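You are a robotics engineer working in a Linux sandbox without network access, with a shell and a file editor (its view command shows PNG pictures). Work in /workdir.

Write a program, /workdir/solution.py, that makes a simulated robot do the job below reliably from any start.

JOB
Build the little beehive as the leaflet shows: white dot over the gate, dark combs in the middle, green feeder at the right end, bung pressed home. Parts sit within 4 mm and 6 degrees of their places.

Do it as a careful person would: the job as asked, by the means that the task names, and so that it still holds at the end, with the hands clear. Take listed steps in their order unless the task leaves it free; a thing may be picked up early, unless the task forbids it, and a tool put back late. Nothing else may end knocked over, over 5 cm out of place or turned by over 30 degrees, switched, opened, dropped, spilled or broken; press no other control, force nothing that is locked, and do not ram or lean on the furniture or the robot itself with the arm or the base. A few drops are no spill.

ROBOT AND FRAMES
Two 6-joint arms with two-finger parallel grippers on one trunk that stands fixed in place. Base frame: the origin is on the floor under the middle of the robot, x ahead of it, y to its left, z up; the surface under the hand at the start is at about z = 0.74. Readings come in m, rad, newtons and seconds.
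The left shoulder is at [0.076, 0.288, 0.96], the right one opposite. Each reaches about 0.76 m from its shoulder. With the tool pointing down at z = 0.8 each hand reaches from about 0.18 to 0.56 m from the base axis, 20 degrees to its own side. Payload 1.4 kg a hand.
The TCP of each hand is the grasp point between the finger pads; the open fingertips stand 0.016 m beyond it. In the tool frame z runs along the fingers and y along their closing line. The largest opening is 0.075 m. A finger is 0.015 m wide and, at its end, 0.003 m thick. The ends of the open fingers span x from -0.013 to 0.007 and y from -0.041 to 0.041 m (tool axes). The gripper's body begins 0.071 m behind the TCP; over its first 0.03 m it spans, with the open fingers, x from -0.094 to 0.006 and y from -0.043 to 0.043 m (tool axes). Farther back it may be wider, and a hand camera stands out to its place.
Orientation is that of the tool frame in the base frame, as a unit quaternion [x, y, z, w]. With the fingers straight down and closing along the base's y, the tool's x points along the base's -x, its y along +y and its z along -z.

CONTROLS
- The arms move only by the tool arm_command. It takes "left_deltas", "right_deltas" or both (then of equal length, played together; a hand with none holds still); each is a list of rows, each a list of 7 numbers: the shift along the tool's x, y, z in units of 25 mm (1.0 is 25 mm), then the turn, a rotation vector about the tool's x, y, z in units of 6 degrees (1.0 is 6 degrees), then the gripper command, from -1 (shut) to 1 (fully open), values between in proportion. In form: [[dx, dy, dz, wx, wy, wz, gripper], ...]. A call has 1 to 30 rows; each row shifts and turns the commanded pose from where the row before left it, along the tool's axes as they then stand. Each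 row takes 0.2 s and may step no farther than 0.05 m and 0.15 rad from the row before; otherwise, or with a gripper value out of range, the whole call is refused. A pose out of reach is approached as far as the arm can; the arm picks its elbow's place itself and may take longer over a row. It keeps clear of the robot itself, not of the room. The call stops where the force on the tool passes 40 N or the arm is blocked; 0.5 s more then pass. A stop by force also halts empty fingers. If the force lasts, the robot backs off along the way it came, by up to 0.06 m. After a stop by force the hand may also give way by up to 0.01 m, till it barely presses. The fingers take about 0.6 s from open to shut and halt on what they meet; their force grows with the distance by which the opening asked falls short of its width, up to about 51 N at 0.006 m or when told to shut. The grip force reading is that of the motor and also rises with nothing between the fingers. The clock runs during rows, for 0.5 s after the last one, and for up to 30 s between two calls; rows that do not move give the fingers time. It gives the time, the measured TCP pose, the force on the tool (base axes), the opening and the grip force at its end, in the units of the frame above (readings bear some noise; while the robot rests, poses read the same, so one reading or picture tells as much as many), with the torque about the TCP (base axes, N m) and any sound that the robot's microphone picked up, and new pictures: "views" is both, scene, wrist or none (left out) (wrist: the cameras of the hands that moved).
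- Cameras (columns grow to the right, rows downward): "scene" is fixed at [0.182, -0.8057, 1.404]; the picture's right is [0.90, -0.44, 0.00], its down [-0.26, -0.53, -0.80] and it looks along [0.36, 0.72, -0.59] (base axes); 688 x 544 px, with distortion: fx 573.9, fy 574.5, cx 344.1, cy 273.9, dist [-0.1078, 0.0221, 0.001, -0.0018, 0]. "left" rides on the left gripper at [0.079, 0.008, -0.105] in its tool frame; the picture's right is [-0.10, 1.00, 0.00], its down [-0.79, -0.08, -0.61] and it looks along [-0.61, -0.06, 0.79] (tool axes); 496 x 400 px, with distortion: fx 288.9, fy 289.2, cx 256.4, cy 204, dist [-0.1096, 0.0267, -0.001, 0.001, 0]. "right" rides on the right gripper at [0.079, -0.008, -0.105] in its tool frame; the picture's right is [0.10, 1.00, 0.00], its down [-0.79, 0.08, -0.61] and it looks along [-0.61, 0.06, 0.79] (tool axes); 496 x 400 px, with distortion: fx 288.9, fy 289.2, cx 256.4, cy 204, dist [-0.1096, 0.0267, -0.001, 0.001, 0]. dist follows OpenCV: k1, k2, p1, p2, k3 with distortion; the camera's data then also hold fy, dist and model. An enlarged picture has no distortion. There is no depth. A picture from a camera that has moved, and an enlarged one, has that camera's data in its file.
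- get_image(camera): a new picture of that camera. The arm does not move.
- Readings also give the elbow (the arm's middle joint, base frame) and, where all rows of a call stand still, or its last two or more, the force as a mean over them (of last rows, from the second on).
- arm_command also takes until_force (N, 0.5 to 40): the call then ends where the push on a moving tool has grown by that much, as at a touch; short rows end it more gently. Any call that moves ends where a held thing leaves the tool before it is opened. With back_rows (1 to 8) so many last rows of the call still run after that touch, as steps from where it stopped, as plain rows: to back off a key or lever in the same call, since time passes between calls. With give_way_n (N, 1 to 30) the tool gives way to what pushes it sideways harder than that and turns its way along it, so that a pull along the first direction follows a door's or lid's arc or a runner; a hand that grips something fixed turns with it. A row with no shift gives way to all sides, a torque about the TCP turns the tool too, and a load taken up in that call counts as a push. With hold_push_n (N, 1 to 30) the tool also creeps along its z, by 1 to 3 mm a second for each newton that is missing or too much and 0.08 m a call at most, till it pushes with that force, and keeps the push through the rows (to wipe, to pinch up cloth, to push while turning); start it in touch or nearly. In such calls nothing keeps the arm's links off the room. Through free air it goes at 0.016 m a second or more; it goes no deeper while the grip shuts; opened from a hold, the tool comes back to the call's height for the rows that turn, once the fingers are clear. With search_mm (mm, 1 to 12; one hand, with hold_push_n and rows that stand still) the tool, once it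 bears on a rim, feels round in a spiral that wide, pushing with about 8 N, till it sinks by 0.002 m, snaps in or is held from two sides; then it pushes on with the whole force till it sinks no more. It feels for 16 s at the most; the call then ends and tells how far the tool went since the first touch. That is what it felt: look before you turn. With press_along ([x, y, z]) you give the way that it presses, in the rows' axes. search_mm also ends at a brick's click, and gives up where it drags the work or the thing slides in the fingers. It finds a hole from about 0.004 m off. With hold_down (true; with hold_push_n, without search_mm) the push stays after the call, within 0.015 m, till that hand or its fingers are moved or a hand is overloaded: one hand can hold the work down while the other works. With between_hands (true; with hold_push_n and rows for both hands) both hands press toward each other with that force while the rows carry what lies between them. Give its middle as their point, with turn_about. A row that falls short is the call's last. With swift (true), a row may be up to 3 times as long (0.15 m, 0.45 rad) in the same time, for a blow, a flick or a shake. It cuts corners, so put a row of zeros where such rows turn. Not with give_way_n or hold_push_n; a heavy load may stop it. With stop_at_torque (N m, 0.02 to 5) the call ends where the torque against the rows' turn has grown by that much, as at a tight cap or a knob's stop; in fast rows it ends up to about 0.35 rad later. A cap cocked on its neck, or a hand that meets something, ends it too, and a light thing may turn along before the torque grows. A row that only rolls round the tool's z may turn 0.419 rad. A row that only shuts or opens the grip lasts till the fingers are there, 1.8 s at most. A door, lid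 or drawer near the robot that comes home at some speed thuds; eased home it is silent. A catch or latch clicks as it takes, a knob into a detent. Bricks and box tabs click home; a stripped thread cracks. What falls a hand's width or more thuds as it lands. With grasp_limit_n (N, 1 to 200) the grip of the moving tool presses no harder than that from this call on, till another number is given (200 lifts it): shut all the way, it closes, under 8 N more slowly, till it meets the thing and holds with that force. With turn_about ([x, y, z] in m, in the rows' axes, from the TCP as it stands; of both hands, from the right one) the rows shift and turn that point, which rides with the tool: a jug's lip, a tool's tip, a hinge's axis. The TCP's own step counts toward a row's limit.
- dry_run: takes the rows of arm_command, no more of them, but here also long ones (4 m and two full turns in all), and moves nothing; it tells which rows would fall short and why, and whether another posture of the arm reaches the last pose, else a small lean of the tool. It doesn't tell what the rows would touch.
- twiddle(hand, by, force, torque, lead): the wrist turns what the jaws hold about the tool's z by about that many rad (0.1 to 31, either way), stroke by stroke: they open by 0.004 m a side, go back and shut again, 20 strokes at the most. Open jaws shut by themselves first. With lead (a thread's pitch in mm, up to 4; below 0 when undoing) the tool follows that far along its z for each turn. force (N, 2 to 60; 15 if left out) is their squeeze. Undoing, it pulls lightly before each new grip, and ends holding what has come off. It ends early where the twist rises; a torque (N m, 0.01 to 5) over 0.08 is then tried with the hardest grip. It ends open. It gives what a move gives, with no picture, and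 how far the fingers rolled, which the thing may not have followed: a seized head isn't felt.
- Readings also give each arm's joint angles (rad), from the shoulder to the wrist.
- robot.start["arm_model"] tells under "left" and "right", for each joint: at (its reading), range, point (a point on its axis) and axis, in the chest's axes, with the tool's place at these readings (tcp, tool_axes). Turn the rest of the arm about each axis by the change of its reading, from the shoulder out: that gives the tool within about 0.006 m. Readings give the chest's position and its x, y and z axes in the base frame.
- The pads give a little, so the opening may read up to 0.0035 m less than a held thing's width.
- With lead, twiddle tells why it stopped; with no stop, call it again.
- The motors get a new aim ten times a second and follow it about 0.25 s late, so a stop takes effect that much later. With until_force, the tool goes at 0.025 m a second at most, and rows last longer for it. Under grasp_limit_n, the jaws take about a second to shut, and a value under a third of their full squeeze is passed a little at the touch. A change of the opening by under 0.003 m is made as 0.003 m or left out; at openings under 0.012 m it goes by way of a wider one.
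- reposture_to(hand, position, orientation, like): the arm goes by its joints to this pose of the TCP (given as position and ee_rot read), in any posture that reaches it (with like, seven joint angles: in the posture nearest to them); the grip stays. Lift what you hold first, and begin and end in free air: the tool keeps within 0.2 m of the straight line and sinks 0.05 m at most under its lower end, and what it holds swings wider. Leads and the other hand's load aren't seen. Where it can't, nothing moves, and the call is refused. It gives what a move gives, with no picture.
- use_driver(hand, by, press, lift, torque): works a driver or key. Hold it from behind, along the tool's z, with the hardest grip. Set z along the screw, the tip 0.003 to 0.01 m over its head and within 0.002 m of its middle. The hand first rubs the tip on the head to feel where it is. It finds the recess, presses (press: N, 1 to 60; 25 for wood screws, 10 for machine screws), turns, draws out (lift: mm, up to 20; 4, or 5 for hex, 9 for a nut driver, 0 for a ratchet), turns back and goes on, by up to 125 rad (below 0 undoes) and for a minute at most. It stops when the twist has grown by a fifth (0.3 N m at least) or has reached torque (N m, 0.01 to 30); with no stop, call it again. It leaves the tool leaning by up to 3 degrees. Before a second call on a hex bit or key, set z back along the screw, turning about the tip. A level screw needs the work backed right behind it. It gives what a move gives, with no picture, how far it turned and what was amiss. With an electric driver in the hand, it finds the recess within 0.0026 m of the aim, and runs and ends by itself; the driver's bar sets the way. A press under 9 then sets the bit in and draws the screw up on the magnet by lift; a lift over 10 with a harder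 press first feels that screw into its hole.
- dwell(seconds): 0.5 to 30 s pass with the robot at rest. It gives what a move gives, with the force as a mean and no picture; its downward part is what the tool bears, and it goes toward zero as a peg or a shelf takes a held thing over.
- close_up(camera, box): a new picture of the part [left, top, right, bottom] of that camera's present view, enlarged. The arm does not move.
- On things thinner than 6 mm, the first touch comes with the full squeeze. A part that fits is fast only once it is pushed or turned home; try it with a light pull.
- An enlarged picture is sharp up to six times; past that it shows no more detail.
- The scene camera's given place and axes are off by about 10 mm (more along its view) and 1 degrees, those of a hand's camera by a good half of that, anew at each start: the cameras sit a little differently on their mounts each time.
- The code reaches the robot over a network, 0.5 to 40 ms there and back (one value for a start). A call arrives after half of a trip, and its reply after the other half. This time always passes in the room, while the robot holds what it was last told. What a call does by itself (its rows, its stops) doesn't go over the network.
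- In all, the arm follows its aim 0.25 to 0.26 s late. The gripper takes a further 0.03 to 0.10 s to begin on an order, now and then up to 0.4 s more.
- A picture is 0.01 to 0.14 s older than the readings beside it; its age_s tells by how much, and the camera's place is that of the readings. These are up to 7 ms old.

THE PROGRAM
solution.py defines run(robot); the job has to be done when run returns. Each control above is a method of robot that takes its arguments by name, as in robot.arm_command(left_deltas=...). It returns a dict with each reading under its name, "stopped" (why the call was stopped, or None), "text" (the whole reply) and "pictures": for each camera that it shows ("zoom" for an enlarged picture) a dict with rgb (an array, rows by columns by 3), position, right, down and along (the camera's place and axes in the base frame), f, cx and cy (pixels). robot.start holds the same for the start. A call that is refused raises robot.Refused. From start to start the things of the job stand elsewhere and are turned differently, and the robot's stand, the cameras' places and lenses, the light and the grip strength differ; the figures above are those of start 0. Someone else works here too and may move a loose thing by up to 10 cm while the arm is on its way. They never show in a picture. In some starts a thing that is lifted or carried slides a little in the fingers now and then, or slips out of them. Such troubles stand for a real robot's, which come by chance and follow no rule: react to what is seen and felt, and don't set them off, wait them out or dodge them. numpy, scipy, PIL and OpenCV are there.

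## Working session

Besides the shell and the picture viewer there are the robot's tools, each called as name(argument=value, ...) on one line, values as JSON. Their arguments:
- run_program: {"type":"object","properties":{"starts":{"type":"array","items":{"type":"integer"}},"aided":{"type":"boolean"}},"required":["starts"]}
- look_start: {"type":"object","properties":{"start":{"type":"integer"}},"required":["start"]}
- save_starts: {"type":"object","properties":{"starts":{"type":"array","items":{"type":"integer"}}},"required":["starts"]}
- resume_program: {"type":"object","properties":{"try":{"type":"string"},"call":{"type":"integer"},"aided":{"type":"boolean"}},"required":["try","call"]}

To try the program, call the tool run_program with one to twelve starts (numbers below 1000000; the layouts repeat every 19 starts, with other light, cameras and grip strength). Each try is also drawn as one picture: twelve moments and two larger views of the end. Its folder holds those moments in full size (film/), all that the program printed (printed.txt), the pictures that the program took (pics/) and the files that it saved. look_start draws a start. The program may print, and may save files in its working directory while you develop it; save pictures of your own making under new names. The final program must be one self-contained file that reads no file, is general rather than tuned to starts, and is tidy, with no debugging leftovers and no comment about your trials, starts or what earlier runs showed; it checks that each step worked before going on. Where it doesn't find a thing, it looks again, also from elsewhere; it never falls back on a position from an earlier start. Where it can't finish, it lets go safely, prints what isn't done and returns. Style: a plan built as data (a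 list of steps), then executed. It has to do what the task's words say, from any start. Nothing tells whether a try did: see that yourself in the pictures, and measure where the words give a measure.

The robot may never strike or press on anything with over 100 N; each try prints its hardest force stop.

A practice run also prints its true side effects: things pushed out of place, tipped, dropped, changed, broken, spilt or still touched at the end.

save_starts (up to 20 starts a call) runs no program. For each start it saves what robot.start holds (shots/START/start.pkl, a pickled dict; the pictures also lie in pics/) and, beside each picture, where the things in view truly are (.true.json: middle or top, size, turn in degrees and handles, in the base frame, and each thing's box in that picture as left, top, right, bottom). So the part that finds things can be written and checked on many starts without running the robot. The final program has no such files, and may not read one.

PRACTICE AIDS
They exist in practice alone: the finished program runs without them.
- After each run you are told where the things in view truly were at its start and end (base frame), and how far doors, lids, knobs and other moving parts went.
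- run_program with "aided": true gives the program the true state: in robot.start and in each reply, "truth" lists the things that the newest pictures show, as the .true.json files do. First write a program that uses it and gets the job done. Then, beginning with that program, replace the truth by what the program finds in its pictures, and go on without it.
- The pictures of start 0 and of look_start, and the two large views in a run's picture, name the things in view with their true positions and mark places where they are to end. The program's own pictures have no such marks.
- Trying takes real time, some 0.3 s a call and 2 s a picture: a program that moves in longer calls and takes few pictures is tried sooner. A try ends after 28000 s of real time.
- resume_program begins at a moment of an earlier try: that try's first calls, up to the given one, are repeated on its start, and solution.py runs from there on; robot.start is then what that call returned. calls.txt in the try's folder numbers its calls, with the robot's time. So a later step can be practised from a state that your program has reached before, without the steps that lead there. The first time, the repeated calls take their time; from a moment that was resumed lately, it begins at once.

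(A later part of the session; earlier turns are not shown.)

```bash
cd /workdir; ls; ls dev; wc -l dev/s*.py dev/lab.py; cat solution.py
```

```text
dev
dev_bak1
dev_bak2
lay.py
pics
runs
shots
solution.py
start0
__pycache__
dv.py
fake.py
fitkin.py
lab.py
lg.sh
meas.py
models0.py
modfit.py
old_see.py
s1_kin.py
s2_shape.py
s3_see.py
s4_arm.py
s5_find.py
s6_plan.py
s7_cell.py
s8_job.py
sh.py
sheet.py
sm.sh
t1.py
t10.py
t11.py
t12.py
t13.py
t14.py
t15.py
t16.py
t17.py
t18.py
t19.py
t2.py
t20.py
t21.py
t22.py
t23.py
t24.py
t25.py
t26.py
t27.py
t28.py
t29.py
t3.py
t30.py
t31.py
t32.py
t33.py
t34.py
t35.py
t36.py
t4.py
t5.py
t6.py
t7.py
t8.py
t9.py
tr.py
xlib.py
   171 dev/s1_kin.py
   174 dev/s2_shape.py
   371 dev/s3_see.py
   294 dev/s4_arm.py
   126 dev/s5_find.py
   437 dev/s6_plan.py
   283 dev/s7_cell.py
   384 dev/s8_job.py
     7 dev/sh.py
    14 dev/sheet.py
    98 dev/lab.py
  2359 total
import sys; sys.path.insert(0,'/workdir/dev')
from lab import *
def run(robot): go(robot)
```

```bash
cd /workdir/dev; cat s1_kin.py s2_shape.py
```

```text
import contextlib
import math

import cv2
import numpy as np
from scipy.spatial.transform import Rotation

# ---------------------------------------------------------------- geometry

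UP = np.array([0.0, 0.0, 1.0])


def rot(v):
    return cv2.Rodrigues(np.asarray(v, float).reshape(3, 1))[0]


def rotvec(R):
    return Rotation.from_matrix(R).as_rotvec()


def rx(a):
    return rot([a, 0, 0])


def ry(a):
    return rot([0, a, 0])


def rz(a):
    return rot([0, 0, a])


def pose(p=(0, 0, 0), R=None):
    T = np.eye(4)
    T[:3, 3] = p
    if R is not None:
        T[:3, :3] = R
    return T


def flat(x, y, z, yaw):
    return pose((x, y, z), rz(yaw))


def inv(T):
    R = T[:3, :3].T
    return pose(-R @ T[:3, 3], R)


def apply(T, P):
    return np.asarray(P, float) @ T[:3, :3].T + T[:3, 3]


def shifted(T, d):
    return pose(T[:3, 3] + np.asarray(d, float), T[:3, :3])


def yaw_of(T):
    return math.atan2(T[1, 0] - T[0, 1], T[0, 0] + T[1, 1])


def tilt_of(T):
    return math.acos(min(1.0, max(-1.0, T[2, 2])))


def wrap(a, period=2 * math.pi):
    return (a + period / 2) % period - period / 2


def unit(v):
    v = np.asarray(v, float)
    return v / (np.linalg.norm(v, axis=-1, keepdims=True) + 1e-12)


def gap(A, B):
    """Distance and angle between two poses."""
    return np.linalg.norm(A[:3, 3] - B[:3, 3]), np.linalg.norm(rotvec(A[:3, :3].T @ B[:3, :3]))


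def nudge(d):
    return pose(d[:3], rot(d[3:]))


def twist(A, B):
    """The shift and turn, in the axes of one pose, that lead to another."""
    D = inv(A) @ B
    return np.r_[D[:3, 3], rotvec(D[:3, :3])]


def adjoint(T):
    R = T[:3, :3]
    return np.block([[R, np.cross(T[:3, 3], R.T).T], [0 * R, R]])


def blend(A, B, t):
    R = A[:3, :3] @ rot(t * rotvec(A[:3, :3].T @ B[:3, :3]))
    return pose(A[:3, 3] + t * (B[:3, 3] - A[:3, 3]), R)


# ---------------------------------------------------------------- arm kinematics

SIDE = {"left": 1.0, "right": -1.0}
OTHER = {"left": "right", "right": "left"}
UPPER, FORE, BEND, WRIST, HIP = 0.264, 0.2523, 0.24, 0.0744, 0.02
LIMBS = ((UPPER, 42, 0), (FORE, 38, 25), (WRIST, 35, 45))
TCP = np.array([0.044, 0.0, 0.1658])
LOW = np.array([-2.5, -1.53, 0.24, -1.535, -1.535, -2.059])
HIGH = np.array([2.5, 2.05, 3.05, 1.535, 1.535, 2.059])


def shoulder(hand):
    return np.array([0.06, 0.3 * SIDE[hand], 0.96])


def joints_of(hand, angles):
    """The six moving joints, with the same signs for both arms."""
    s, q = -SIDE[hand], angles
    return np.array([s * q[0], q[1], q[3], q[4], s * (q[5] - math.pi / 2), s * q[6]])


def chain(hand, q):
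    """For joint angles (..., 6): the tool pose, and a point on each joint's axis with the axis itself."""
    q = np.asarray(q, float)
    c, s = np.cos(q)[..., None], np.sin(q)[..., None]
    out = c[..., 0, :] * [1, 0, 0] + s[..., 0, :] * [0, 1, 0]
    across = np.cross(UP, out)
    points = [shoulder(hand) + 0 * out, shoulder(hand) + HIP * out]
    for length, a in ((UPPER, q[..., 1:2]), (FORE, q[..., 1:2] + q[..., 2:3] - BEND), (WRIST, q[..., 1:4].sum(-1)[..., None])):
        along = np.sin(a) * out + np.cos(a) * UP
        points.append(points[-1] + length * along)
    hinge = np.cross(across, along)
    y, z = c[..., 4, :] * across + s[..., 4, :] * along, c[..., 4, :] * along - s[..., 4, :] * across
    T = np.zeros(q.shape[:-1] + (4, 4))
    T[..., :3, :3] = np.stack([c[..., 5, :] * hinge + s[..., 5, :] * y, c[..., 5, :] * y - s[..., 5, :] * hinge, z], -1)
    T[..., :3, 3], T[..., 3, 3] = points[-1] + T[..., :3, :3] @ TCP, 1.0
    return T, np.stack(points + points[-1:], -2), np.stack([UP + 0 * out, across, across, across, hinge, z], -2)


def fk(hand, q):
    return chain(hand, q)[0]


def jacobian(hand, q):
    T, points, axes = chain(hand, q)
    return np.vstack([np.cross(axes, T[:3, 3] - points).T, axes.T])


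def ik(hand, T, offset=0.0):
    """Joint readings for tool poses (..., 4, 4), and their least margin to a limit in rad."""
    R = T[..., :3, :3]
    w = T[..., :3, 3] - R @ TCP - shoulder(hand)
    q0 = np.arctan2(w[..., 1], w[..., 0])
    c, s = np.cos(q0)[..., None], np.sin(q0)[..., None]
    out, across, up = c * R[..., 0, :] + s * R[..., 1, :], c * R[..., 1, :] - s * R[..., 0, :], R[..., 2, :]
    pitch = np.arctan2(out[..., 2], up[..., 2]) % (2 * math.pi)
    q4 = -np.arcsin(np.clip(across[..., 2], -1, 1))
    q5 = np.arctan2(across[..., 0], across[..., 1])
    r = np.hypot(w[..., 0], w[..., 1]) - HIP - WRIST * np.sin(pitch)
    z = w[..., 2] - WRIST * np.cos(pitch)
    cosine = (r * r + z * z - UPPER ** 2 - FORE ** 2) / (2 * UPPER * FORE)
    bend = np.arccos(np.clip(cosine, -1, 1))
    q1 = np.arctan2(r, z) - np.arctan2(FORE * np.sin(bend), UPPER + FORE * np.cos(bend))
    q = np.stack([q0, q1, bend + BEND, pitch - q1 - bend - BEND, q4, q5], -1) - offset
    margin = np.minimum(q - LOW, HIGH - q)
    margin[..., 2] = 0.6 * margin[..., 2] - 2 * np.maximum(cosine - 1, 0)
    return q, margin.min(-1)


def tool_axes(heading, lean=0.0, side=0.0):
    """Fingers down and leaning towards the heading; the camera trails behind."""
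    return rz(heading) @ ry(math.pi - lean) @ rx(side)
from s1_kin import *  #dev
from scipy.spatial import ConvexHull

# ---------------------------------------------------------------- solid models (mm)

TABLE_Z = 0.74
RACK_SLOTS = 41 * (np.arange(6) - 2.5)
ANY, TABLE, PINE, BLUE, YELLOW, RED, GREEN, DARK, TEAK, WHITE, BLACK, WAX, CORK, BAR = range(14)


def block(x, y, z, stuff):
    return np.array([[i, j, k] for i in x for j in y for k in z], float), stuff


def prism(axis, span, outline, stuff):
    """A convex outline in the other two axes, drawn out along the given one."""
    return np.array([np.insert(np.array(p, float), axis, s) for s in span for p in outline]), stuff


def circle(radius, n=24):
    a = 2 * math.pi * np.arange(n + 1) / n
    return radius * np.c_[np.cos(a), np.sin(a)]


def mirrored(solids, axis):
    flip = np.where(np.arange(3) == axis, -1.0, 1.0)
    return solids + [(v * flip, stuff) for v, stuff in solids]


class Shape:
    """A union of convex solids: can be hit by rays, and knows points along its edges."""

    def __init__(self, solids, spacing=0.0015):
        self.verts = np.vstack([v for v, _ in solids]) / 1000
        planes, owner, edges, first = [], [], [], 0
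        for index, (v, _) in enumerate(solids):
            v = v / 1000
            faces = ConvexHull(v).equations
            faces = faces[np.unique(np.round(faces, 5) + 0.0, axis=0, return_index=True)[1]]
            on = np.abs(v @ faces[:, :3].T + faces[:, 3]) < 1e-7
            for i, j in zip(*np.nonzero(np.triu(on.astype(int) @ on.T.astype(int), 1) >= 2)):
                a, b = np.nonzero(on[i] & on[j])[0][:2]
                edges.append((first + i, first + j, len(owner) + a, len(owner) + b))
            planes.append(faces)
            owner += [index] * len(faces)
            first += len(v)
        self.planes, self.owner = np.vstack(planes), np.array(owner)
        self.starts = np.nonzero(np.diff(self.owner, prepend=-1))[0]
        self.stuff = np.array([stuff for _, stuff in solids])
        self.lo, self.hi = self.verts.min(0), self.verts.max(0)
        self.centre, self.radius = (self.lo + self.hi) / 2, np.linalg.norm(self.hi - self.lo) / 2
        self.corners = block(*zip(self.lo, self.hi), ANY)[0]
        self.edges = np.array(edges)
        start = self.verts[self.edges[:, 0]]
        along = self.verts[self.edges[:, 1]] - start
        count = np.maximum(1, (np.linalg.norm(along, axis=1) / spacing).astype(int))
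        edge = np.repeat(np.arange(len(edges)), count)
        part = np.concatenate([(np.arange(n) + 0.5) / n for n in count])
        points = start[edge] + part[:, None] * along[edge]
        normals = self.planes[self.edges[edge, 2:], :3]
        keep = self.depth(points + 5e-5 * normals.sum(1)) > 0
        self.edge, self.part, self.points = edge[keep], part[keep], points[keep]
        self.normals, self.tangent = normals[keep], unit(along)[self.edge]
        turn = np.abs(unit(along) @ unit(along).T)
        joined = np.linalg.norm(self.verts[self.edges[:, :2]][:, None, :, None] - self.verts[self.edges[:, :2]][:, None], axis=-1) < 1e-6
        curved = (joined.any((2, 3)) & (turn > 0.93) & (turn < 0.995)).any(1)
        self.to_end = (np.minimum(part, 1 - part) * np.linalg.norm(along, axis=1)[edge] + curved[edge])[keep]
        self.spacing = spacing

    def depth(self, P):
        """Roughly the distance of points from the shape; negative inside."""
        d = P @ self.planes[:, :3].T + self.planes[:, 3]
        return np.maximum.reduceat(d, self.starts, axis=1).min(1)

    def hit(self, origin, rays):
        """Distance along each ray and the index of the face that it meets first."""
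        a = (self.planes[:, :3] @ origin + self.planes[:, 3]).astype(np.float32)
        b = (rays @ self.planes[:, :3].T).astype(np.float32)
        t = -a / np.where(np.abs(b) < 1e-9, 1e-9, b)
        entering = np.where(b <= -1e-9, t, -9.0)
        enter = np.maximum.reduceat(entering, self.starts, axis=1)
        leave = np.minimum.reduceat(np.where(b > -1e-9, t, 9.0), self.starts, axis=1)
        enter[(enter > leave) | (enter < 0)] = np.inf
        solid = enter.argmin(1)
        face = np.where(self.owner == solid[:, None], entering, -99.0).argmax(1)
        return enter[np.arange(len(rays)), solid], face


def floor_shape():
    side = prism(1, (-33, 67), [(119.4, 16), (130.2, 16), (130.2, 28), (122.4, 28), (119.4, 23)], PINE)
    back = prism(0, (-90, 90), [(91.3, 16), (102, 16), (102, 28), (94.3, 28), (91.3, 23)], PINE)
    post = [block((36.2, 43.6), (-78.5, -57.5), (16, 36), PINE)]
    for s in (-1, 1):
        cheek = [(4.7, 16), (10.5, 16), (10.5, 36), (6.2, 36), (4.7, 34)]
        post.append(prism(0, (24.2, 36.2), [(-68 + s * y, z) for y, z in cheek], PINE))
    return Shape([block((-131, 131), (-103, 103), (0, 16), PINE), back] + mirrored([side] + post, 0))


def box_shape():
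    walls = [block((-104, 104), (67, 73), (0, 110), BLUE), block((-104, 104), (-73, -67), (10, 110), BLUE)]
    walls += mirrored([block((104, 118), (-73, 73), (0, 110), BLUE), block((24.5, 104), (-73, -67), (0, 10), BLUE)], 0)
    teeth = [prism(1, (59, 67), [(x - 7.4, 97), (x + 7.4, 97), (x + 7.4, 107), (x + 4.5, 110), (x - 4.5, 110),
                                 (x - 7.4, 107)], PINE) for x in range(-68, 69, 34)]
    teeth += mirrored([prism(1, (59, 67), [(94.6, 97), (104, 97), (104, 110), (97.5, 110), (94.6, 107)], PINE)], 0)
    ledges = [block((-104, 104), (59, 67), (0, 97), PINE), block((-104, 104), (-67, -59), (10, 97), PINE)]
    dot = prism(1, (-73.3, -72), circle(20.3)[:-1] + [0, 65.4], WHITE)
    return Shape(walls + ledges + mirrored(teeth, 1) + [dot])


def frame_shape(wood, half):
    bars = [block((-9, 9), (-66, 66), (85, 97), wood), block((-7, 7), (-48, 48), (0, 7), wood)]
    return Shape(bars + mirrored([block((-7, 7), (48, 55), (0, 85), wood)], 1)
                 + [block((-half, half), (-48, 48), (7, 85), WAX)])


def any_frame_shape():
    return Shape([block((-9, 9), (-66, 66), (85, 97), BAR), block((-7, 7), (-55, 55), (0, 85), ANY)])


def feeder_shape():
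    return Shape([block((-9, 9), (-66, 66), (85, 97), GREEN), block((-9.7, 9.7), (-54.7, 54.7), (0.5, 72), GREEN)]
                 + mirrored([block((-7, 7), (48, 55), (72, 85), GREEN)], 1))


def crown_shape():
    outer, inner = circle(26.2), circle(18)
    collar = [prism(2, (8, 24), [outer[k], outer[k + 1], inner[k + 1], inner[k]], PINE) for k in range(24)]
    return Shape([block((-118, 118), (-73, 73), (0, 8), PINE), prism(2, (7, 8.1), inner[:-1], ANY)] + collar)


def roof_shape():
    return Shape([block((-130.5, 130.5), (-85.5, 85.5), (0, 65), YELLOW), block((-49, 49), (-10.5, 10.5), (65, 90), DARK)])


def bung_shape():
    return Shape([prism(2, (0, 14), circle(16)[:-1], CORK), prism(2, (14, 30), circle(19)[:-1], DARK)], 0.001)


def gate_shape():
    return Shape([block((-35, 35), (-4, 4), (10, 38), RED)] + mirrored([block((12, 35), (-4, 4), (0, 10), RED)], 0), 0.001)


def holder_shape():
    return Shape([block((-40, 40), (-22, 22), (0, 6), TEAK)] + mirrored([block((-40, 40), (5.5, 22), (6, 16), TEAK)], 1))


def rack_shape():
    rail = [block((-125, 125), (58.5, 70), (70, 94), TEAK)]
    rail += [block((max(x - 10, -125), min(x + 10, 125)), (58.5, 70), (94, 98), TEAK) for x in range(-123, 124, 41)]
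    return Shape(mirrored([block((125, 133), (-70, 70), (0, 96), TEAK)], 0) + mirrored(rail, 1))


def finger_shape(sign):
    cuts = [(16, -5.2, 6.9, 0, 2.8), (-12.3, -25.9, 8.3, 0, 6.6), (-49.7, -64.5, 8.9, 3.7, 21.6), (-66, -80, 9, 4.5, 23)]
    rings = [block((x0, x1), (sign * y0, sign * y1), (z,), BLACK)[0] for z, x0, x1, y0, y1 in cuts]
    return Shape([(np.vstack(rings[k:k + 2]), BLACK) for k in range(3)], 0.001)


def palm_shape(camera):
    """The gripper's body and motor, and the camera on its stalk."""
    cube = apply(camera, block((-12.5, 12.5), (-12.5, 12.5), (-25, -0.5), BLACK)[0] / 1000) * 1000
    ends = [block((x,), (y - 6, y + 6), (z - 6, z + 6), BLACK)[0] for x, y, z in ((-16, 0, -114), cube.mean(0))]
    motor = prism(2, (-200, -90), circle(31, 8)[:-1] + [-44, 0], BLACK)
    return Shape([block((-94, 6), (-43, 43), (-92, -64), BLACK), block((-100, -72), (-22, 22), (-118, -92), BLACK),
                  motor, (np.vstack(ends), BLACK), (cube, BLACK)], 0.012)


def link_shape(length, half, nose):
    return Shape([block((-half - nose, half), (-half, half), (-half, 1000 * length + half), ANY)], 0.04)


def leaflet_shape():
    board = prism(0, (-210, 210), [(-96.5, 0), (-93, 0), (55, 263), (52, 265)], WHITE)
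    return Shape([board, block((-210, 210), (-90, 96.5), (0, 2), ANY)], 0.003)
```

```bash
cd /workdir/dev; cat s3_see.py
```

```text
from s2_shape import *  #dev

# ---------------------------------------------------------------- pictures


class Body:
    """Something with a pose (a part, a piece of the robot, a camera), riding on its parent if it has one."""

    def __init__(self, name, shape=None, local=None, parent=None):
        self.name, self.shape, self.local, self.parent = name, shape, local, parent

    @property
    def T(self):
        return self.local if self.parent is None else self.parent.T @ self.local

    @T.setter
    def T(self, T):
        self.local = T if self.parent is None else inv(self.parent.T) @ T

    def attach(self, parent):
        T = self.T
        self.parent = parent
        self.T = T

    def line(self):
        return [self] + ([] if self.parent is None else self.parent.line())

    def link(self):
        """How the pose follows from the body's share of the filter's state."""
        return np.eye(6)

    def correct(self, change, found):
        self.local = self.local @ nudge(change) if found is None else found


class View:
    """One picture, and the camera that took it."""

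    def __init__(self, picture, camera):
        self.camera = camera
        self.rgb = np.ascontiguousarray(picture["rgb"][..., :3])
        self.size = np.array(self.rgb.shape[1::-1])
        self.f = np.array([picture["f"], picture.get("fy", picture["f"])])
        self.c = np.array([picture["cx"], picture["cy"]])
        self.dist = np.array(picture.get("dist", np.zeros(5)), float)
        self.soft = cv2.GaussianBlur(self.rgb.astype(np.float32), (0, 0), 0.7)

    def project(self, P):
        """Pixels and depths of points in the room."""
        Q = apply(inv(self.camera.T), P)
        z = np.maximum(Q[..., 2], 1e-3)
        x, y = np.clip(Q[..., 0] / z, -9, 9), np.clip(Q[..., 1] / z, -9, 9)
        k1, k2, p1, p2 = self.dist[:4]
        r = x * x + y * y
        k = 1 + k1 * r + k2 * r * r
        u = x * k + 2 * p1 * x * y + p2 * (r + 2 * x * x)
        v = y * k + 2 * p2 * x * y + p1 * (r + 2 * y * y)
        return np.stack([u, v], -1) * self.f + self.c, Q[..., 2]

    def rays(self, uv):
        xy = (np.asarray(uv, float) - self.c) / self.f
        xy = cv2.undistortPoints(xy.reshape(-1, 1, 2), np.eye(3), self.dist).reshape(-1, 2)
        return unit(np.c_[xy, np.ones(len(xy))]) @ self.camera.T[:3, :3].T

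    def inside(self, uv, border=2):
        return ((uv >= border) & (uv <= self.size - 1 - border)).all(-1)


# Per material: bounds of log(red/green), log(blue/green) and the brightest channel; usual brightness.
PALETTE = {
    ANY: (-9, 9, -9, 9, 0, 255, 130), TABLE: (0.02, 0.28, -0.32, -0.06, 25, 225, 130),
    PINE: (0.0, 0.34, -0.58, -0.16, 45, 255, 200), BLUE: (-0.65, -0.22, 0.10, 0.5, 20, 255, 170),
    YELLOW: (0.0, 0.32, -1.2, -0.45, 40, 255, 180), RED: (0.7, 1.8, -0.35, 0.15, 40, 255, 100),
    GREEN: (-0.85, -0.2, -0.7, -0.15, 5, 230, 125), DARK: (0.2, 0.62, -0.55, -0.08, 5, 135, 60),
    TEAK: (0.28, 0.62, -0.52, -0.26, 30, 220, 115), WHITE: (-0.08, 0.08, -0.08, 0.08, 110, 255, 250),
    BLACK: (-0.16, 0.08, -0.1, 0.18, 0, 115, 50), WAX: (0.03, 0.45, -1.05, -0.42, 15, 255, 140),
    CORK: (0.1, 0.45, -0.7, -0.25, 30, 230, 130), BAR: (-0.85, 0.62, -0.7, -0.08, 5, 255, 130)}
BOUNDS = np.array([PALETTE[k][:6] for k in range(len(PALETTE))], np.float32)
ALBEDO = np.array([PALETTE[k][6] for k in range(len(PALETTE))], np.float32)


def tones(colour):
    c = np.log(colour + 12)
    return c[..., 0] - c[..., 1], c[..., 2] - c[..., 1], colour.max(-1)


def suits(tone, stuff):
    """How well colours suit a material, from 0 to 1."""
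    bounds, off = BOUNDS[stuff], 0.0
    for k, slack in enumerate((0.07, 0.07, 25.0)):
        off = off + (np.maximum(np.maximum(bounds[..., 2 * k] - tone[k], tone[k] - bounds[..., 2 * k + 1]), 0) / slack) ** 2
    return np.exp(-off)


def sample(image, uv):
    """Bilinear lookup at pixels of shape (n, m, 2)."""
    uv = uv.astype(np.float32)
    return cv2.remap(image, uv[..., 0], uv[..., 1], cv2.INTER_LINEAR, borderMode=cv2.BORDER_REPLICATE)


def cast(origin, rays, bodies, own=None):
    """Distance, material, normal and body of what each ray meets first; ties go to `own`."""
    n = len(rays)
    best, stuff, normal, who = np.full(n, np.inf), np.full(n, ANY), np.tile(UP, (n, 1)), np.full(n, -1)
    for index, body in enumerate(bodies):
        shape, R = body.shape, body.T[:3, :3]
        o, d = (origin - body.T[:3, 3]) @ R, rays @ R
        with np.errstate(divide="ignore", invalid="ignore"):
            a, b = (shape.lo - 1e-4 - o) / d, (shape.hi + 1e-4 - o) / d
        near = np.nonzero(np.maximum(np.minimum(a, b).max(1), 0) < np.maximum(a, b).min(1))[0]
        if len(near):
            t, face = shape.hit(o, d[near])
            t = t + (0.0 if own is None or body is own else 0.003)
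            first = t < best[near]
            near, face = near[first], face[first]
            best[near], stuff[near], who[near] = t[first], shape.stuff[shape.owner[face]], index
            normal[near] = shape.planes[face, :3] @ R.T
    return best, stuff, normal, who


class Edges:
    """Points on the edges of a body that a view should show, with what lies on either side."""

    def __init__(self, view, body, bodies, pitch=6.0, most=450):
        self.view, self.body = view, body
        shape, R, eye = body.shape, body.T[:3, :3], view.camera.T[:3, 3]
        P = apply(body.T, shape.points)
        facing = np.einsum("nij,nj->ni", shape.normals, (eye - P) @ R) > 0
        smooth = (shape.normals[:, 0] * shape.normals[:, 1]).sum(1) > 0.9
        uv, z = view.project(P)
        i = np.nonzero(facing.any(1) & ~(smooth & facing.all(1)) & (z > 0.02) & view.inside(uv, 4))[0]
        step = view.project(P[i] + 1e-4 * shape.tangent[i] @ R.T)[0] - uv[i]
        pixels = np.linalg.norm(step, axis=1) * 1e4
        density = np.minimum(pixels * shape.spacing / pitch, 1.0) * (shape.to_end[i] * pixels > 1.5)
        density *= min(1.0, 2.0 * most / max(density.sum(), 1))
        chosen = np.diff(np.floor(np.cumsum(density) + 0.5), prepend=0) > 0
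        i, tangent = i[chosen], unit(step[chosen])
        normal = np.c_[tangent[:, 1], -tangent[:, 0]]
        ray = P[i] - eye
        reach = np.linalg.norm(ray, axis=1)
        aside = 4e-5 * unit(np.cross(shape.tangent[i] @ R.T, ray))
        aside *= np.sign(((view.project(P[i] + aside)[0] - uv[i]) * normal).sum(1))[:, None]
        t, stuff, face, who = (a.reshape(2, len(i), *a.shape[1:]) for a in
                               cast(eye, unit(np.vstack([ray - aside, ray + aside])), bodies, body))
        on = np.abs(t - reach) < 0.0008
        real = (stuff[0] != stuff[1]) | ((face[0] * face[1]).sum(1) < 0.9) | ~on.all(0)
        seen = on.any(0) & (t.min(0) > reach - 0.0008) & real
        self.index, self.normal, self.uv = i[seen], normal[seen], uv[i[seen]]
        self.points = shape.points[self.index]
        self.stuff, self.face, self.crease = stuff[:, seen], face[:, seen], on.all(0)[seen]
        self.length = (shape.spacing / density[chosen])[seen]
        self.count = len(self.index)

    def match(self, span, keep=5):
        """Finds the likeliest picture edges along each point's normal."""
        view = self.view
        s = np.arange(-span - 3, span + 4)
        line = self.uv[:, None] + s[None, :, None] * self.normal[:, None]
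        along = 1.5 * np.c_[-self.normal[:, 1], self.normal[:, 0]][:, None]
        colour = (sample(view.soft, line - along) + sample(view.soft, line) + sample(view.soft, line + along)) / 3
        slope = np.linalg.norm(colour[:, 2:] - colour[:, :-2], axis=2)
        before, middle, after = slope[:, 1:-3], slope[:, 2:-2], slope[:, 3:-1]
        behind, ahead = (colour[:, :-6] + colour[:, 1:-5]) / 2, (colour[:, 6:] + colour[:, 5:-1]) / 2
        contrast = middle / (np.linalg.norm(colour[:, 3:-3], axis=2) + 40)
        score = contrast ** 2 / (contrast ** 2 + 0.05 ** 2)
        score *= (middle >= before) & (middle > after) & view.inside(line[:, 3:-3], 1)
        score *= self.likeness(behind, ahead)
        place = s[3:-3] + 0.5 * (before - after) / np.minimum(before - 2 * middle + after, -1e-6)
        order = np.argsort(-score, axis=1)[:, :keep]
        self.score = np.take_along_axis(score, order, 1)
        self.place = np.where(self.score > 0, np.take_along_axis(place, order, 1), 0.0)
        self.lit = colour[:, span:span + 7].max((1, 2)) > 45

    def likeness(self, behind, ahead):
        """How well the colours on the two sides suit what should lie there."""
        sides = (tones(behind), tones(ahead))
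        own = [suits(sides[k], self.stuff[k][:, None]) for k in (0, 1)]
        result = np.ones(behind.shape[:2])
        for k in (0, 1):
            other = self.stuff[1 - k]
            same = suits(sides[k], other[:, None]) * (~np.isin(other, (ANY, PINE, TABLE)))[:, None]
            result *= np.where((self.stuff[k] == ANY)[:, None], 1 - 0.8 * same, 0.12 + 0.88 * own[k])
        light = np.log(ALBEDO[self.stuff] * (0.7 + 0.3 * np.clip(self.face[..., 2], 0, 1)))
        expected = np.where((self.stuff == ANY).any(0), 0.0, light[1] - light[0])[:, None]
        wrong = (np.abs(expected) > 0.22) & (expected * (ahead.sum(2) - behind.sum(2)) < 0)
        return result * np.where(wrong, 0.15, 1.0)

    def offsets(self):
        """How far each point has moved along its normal since it was matched."""
        uv = self.view.project(apply(self.body.T, self.points))[0]
        return ((uv - self.uv) * self.normal).sum(1)

    def pull(self, sigma):
        """Miss of each point in pixels and its weight, blending the candidates within sigma."""
        miss = self.place - self.offsets()[:, None]
        w = self.score * np.exp(-0.5 * (miss / sigma) ** 2)
        total = w.sum(1)
        return (w * miss).sum(1) / (total + 1e-9), total / (total + 0.15)

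    def gradient(self):
        """Pixels along the normal per metre that each point moves in the room, and the points."""
        P = apply(self.body.T, self.points)
        uv = self.view.project(P[:, None] + 1e-5 * np.vstack([np.zeros(3), np.eye(3)]))[0]
        return ((uv[:, 1:] - uv[:, :1]) * self.normal[:, None]).sum(2) * 1e5, P


def spread(mm, deg):
    """Covariance of a pose in its own axes, from standard deviations."""
    return np.diag(np.r_[np.broadcast_to(mm, 3) / 1000, np.radians(np.broadcast_to(deg, 3))] ** 2)


class Fit:
    """Moves free bodies till the edges of the shown ones lie on the edges in the pictures."""

    def __init__(self, views, shown, bodies, free, cov):
        self.views, self.shown, self.bodies, self.free = views, shown, bodies, free
        self.start = [body.local.copy() for body in free]
        self.root = np.linalg.cholesky(cov + 1e-12 * np.eye(len(cov)))
        self.u, self.H, self.edges = np.zeros(len(cov)), np.eye(len(cov)), []

    def place(self, u):
        """Sets the free bodies to a deviation from their start, counted in standard deviations."""
        self.u = u
        for body, start, d in zip(self.free, self.start, (self.root @ u).reshape(-1, 6)):
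            body.local = start @ nudge(d)

    def collect(self, share, least, most):
        """Matches edges anew, searching that share of the doubt about each body's place in each picture."""
        self.edges = []
        for view in self.views:
            for body in self.shown:
                edges = Edges(view, body, self.bodies)
                if edges.count >= 3:
                    edges.A, edges.scale = self.slopes(edges)
                    doubt = np.percentile(np.linalg.norm(edges.A, axis=1), 75)
                    edges.span = int(max(least, share * min(2.6 * doubt, most)))
                    edges.match(edges.span)
                    self.edges.append(edges)

    def slopes(self, edges):
        """Pixels along each normal per standard deviation of the free bodies, and per metre."""
        g, P = edges.gradient()
        J = np.zeros((edges.count, 6 * len(self.free)))
        riding, looking = edges.body.line(), edges.view.camera.line()
        for k, body in enumerate(self.free):
            sign = (body in riding) - (body in looking)
            if sign:
                T = body.T
                J[:, 6 * k:6 * k + 6] = sign * np.c_[g @ T[:3, :3], np.cross(P - T[:3, 3], g) @ T[:3, :3]]
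        return J @ self.root, np.linalg.norm(g, axis=1)

    def vote(self, rng):
        """Tries many places within the doubt and goes to the one that explains the most edges."""
        A, place, score = (np.vstack([getattr(e, name) for e in self.edges]) for name in ("A", "place", "score"))
        span = np.concatenate([np.full(e.count, e.span) for e in self.edges])
        weight = np.concatenate([np.where(e.stuff[0] != e.stuff[1], 1.0, 0.5) for e in self.edges])
        pick = rng.permutation(len(A))[:500]
        A, place, score, span, weight = A[pick], place[pick], score[pick], span[pick], weight[pick]
        _, size, ways = np.linalg.svd(A, full_matrices=False)
        ways, size = ways[size > 8][:14], size[size > 8][:14]
        if not len(ways):
            return
        A = A @ ways.T

        def rate(U, sigma):
            miss = (place - (U @ A.T)[..., None]).astype(np.float32)
            w = score * np.exp(-0.5 * (miss / sigma[:, None]) ** 2)
            return w.max(2) @ weight - 0.7 * (U * U).sum(1), miss, w

        U = rng.normal(size=(900, len(ways))) * np.linspace(0, 1.4, 900)[:, None]
        U *= np.minimum(1.0, 0.4 * np.linalg.norm(span) / size)
        U = U[np.argsort(-rate(U, np.maximum(2.0, 0.15 * span))[0])[:30]]
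        for share in (0.25, 0.2, 0.15, 0.12, 0.09, 0.07, 0.05, 0.03):
            sigma = np.maximum(1.5, share * span)
            _, miss, w = rate(U, sigma)
            total = w.sum(2)
            miss, w = (w * miss).sum(2) / (total + 1e-9), total / (total + 0.15) * weight / sigma ** 2
            H = (A.T * w[:, None]) @ A + np.eye(len(ways))
            U = U + np.linalg.solve(H, ((w * miss) @ A - U)[..., None])[..., 0]
        self.place(U[rate(U, np.full(len(A), 1.5))[0].argmax()] @ ways)

    def step(self, share):
        """One Gauss-Newton step; candidates count within that share of the searched span."""
        H, b = np.eye(len(self.u)), -self.u
        for edges in self.edges:
            sigma = max(1.0, share * edges.span)
            miss, w = edges.pull(sigma)
            w = w * np.minimum(1.0, edges.length / 0.012) / (0.7 * sigma ** 2 + (0.0004 * edges.scale) ** 2)
            H = H + edges.A.T @ (edges.A * w[:, None])
            b = b + edges.A.T @ (w * miss)
        self.H = H
        self.place(self.u + np.linalg.solve(H, b))

    def run(self, span):
        self.collect(1.0, 5, span)
        if self.edges:
            self.vote(np.random.default_rng(0))
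            for share, least, shares in ((0.25, 5, (0.4, 0.3, 0.2, 0.15)), (0.0, 4, (0.3, 0.2, 0.2, 0.2))):
                self.collect(share, least, span)
                for each in shares:
                    self.step(each)
        return self

    def undo(self):
        self.place(0 * self.u)

    def quality(self, body=None, creases=False):
        """The share of the expected outline that was found, and how many points were expected.

        Then the same share for just those edges that tell of the direction in which it is least.
        """
        found, expected = np.zeros((2, 3, 3))
        for edges in self.edges:
            if body in (None, edges.body):
                near = np.abs(edges.place - edges.offsets()[:, None]) < 1.2 + 0.0005 * edges.scale[:, None]
                across = unit(edges.gradient()[0]) * (((edges.stuff[0] != edges.stuff[1]) | creases) & edges.lit)[:, None]
                found += across.T * np.minimum(1.0, 2 * (edges.score * near).max(1)) @ across
                expected += across.T @ across
        least = np.linalg.eigvals(np.linalg.solve(expected + 4 * np.eye(3), found + 4 * np.eye(3))).real.min()
        return np.trace(found) / max(np.trace(expected), 1.0), round(np.trace(expected)), least


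class Belief:
    """A Kalman filter over all that is only roughly known: parts, cameras and the errors of the arms."""

    def __init__(self):
        self.P, self.slots = np.zeros((0, 0)), {}

    def reset(self, body, cov):
        if body not in self.slots:
            self.slots[body] = slice(len(self.P), len(self.P) + len(cov))
            self.P = np.pad(self.P, (0, len(cov)))
        self.fade(body, np.zeros(len(cov)), cov)

    def fade(self, body, keep, cov):
        """Keeps a share of each of a body's errors and adds new doubt."""
        s = self.slots[body]
        self.P[s] *= np.reshape(keep, (-1, 1))
        self.P[:, s] *= keep
        self.P[s, s] += cov

    def links(self, bodies):
        """How the poses of these bodies follow from the filter's state."""
        G = np.zeros((6 * len(bodies), len(self.P)))
        for k, body in enumerate(bodies):
            G[6 * k:6 * k + 6, self.slots[body]] = body.link()
        return G

    def fit(self, views, shown, bodies, span=56):
        involved = [b for body in shown + [view.camera for view in views] for b in body.line()]
        free = [body for body in self.slots if body in involved]
        G = self.links(free)
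        return Fit(views, shown, bodies, free, G @ self.P @ G.T).run(span)

    def absorb(self, fit):
        found = [body.local for body in fit.free]
        fit_u = fit.u
        fit.undo()
        K = np.linalg.solve(fit.root, self.links(fit.free) @ self.P).T
        change = K @ fit_u
        self.P = self.P - K @ (np.eye(len(fit_u)) - np.linalg.inv(fit.H)) @ K.T
        self.P = (self.P + self.P.T) / 2
        for body, s in self.slots.items():
            body.correct(change[s], found[fit.free.index(body)] if body in fit.free else None)
        fit.u = fit_u

    def doubt(self, body, other):
        """Standard deviations of a body's pose as seen from another, in its own axes."""
        free = [b for b in self.slots if (b in body.line()) != (b in other.line())]
        J = np.hstack([(1 if b in body.line() else -1) * adjoint(inv(body.T) @ b.T) for b in free]) @ self.links(free)
        return np.sqrt(np.diag(J @ self.P @ J.T))
```

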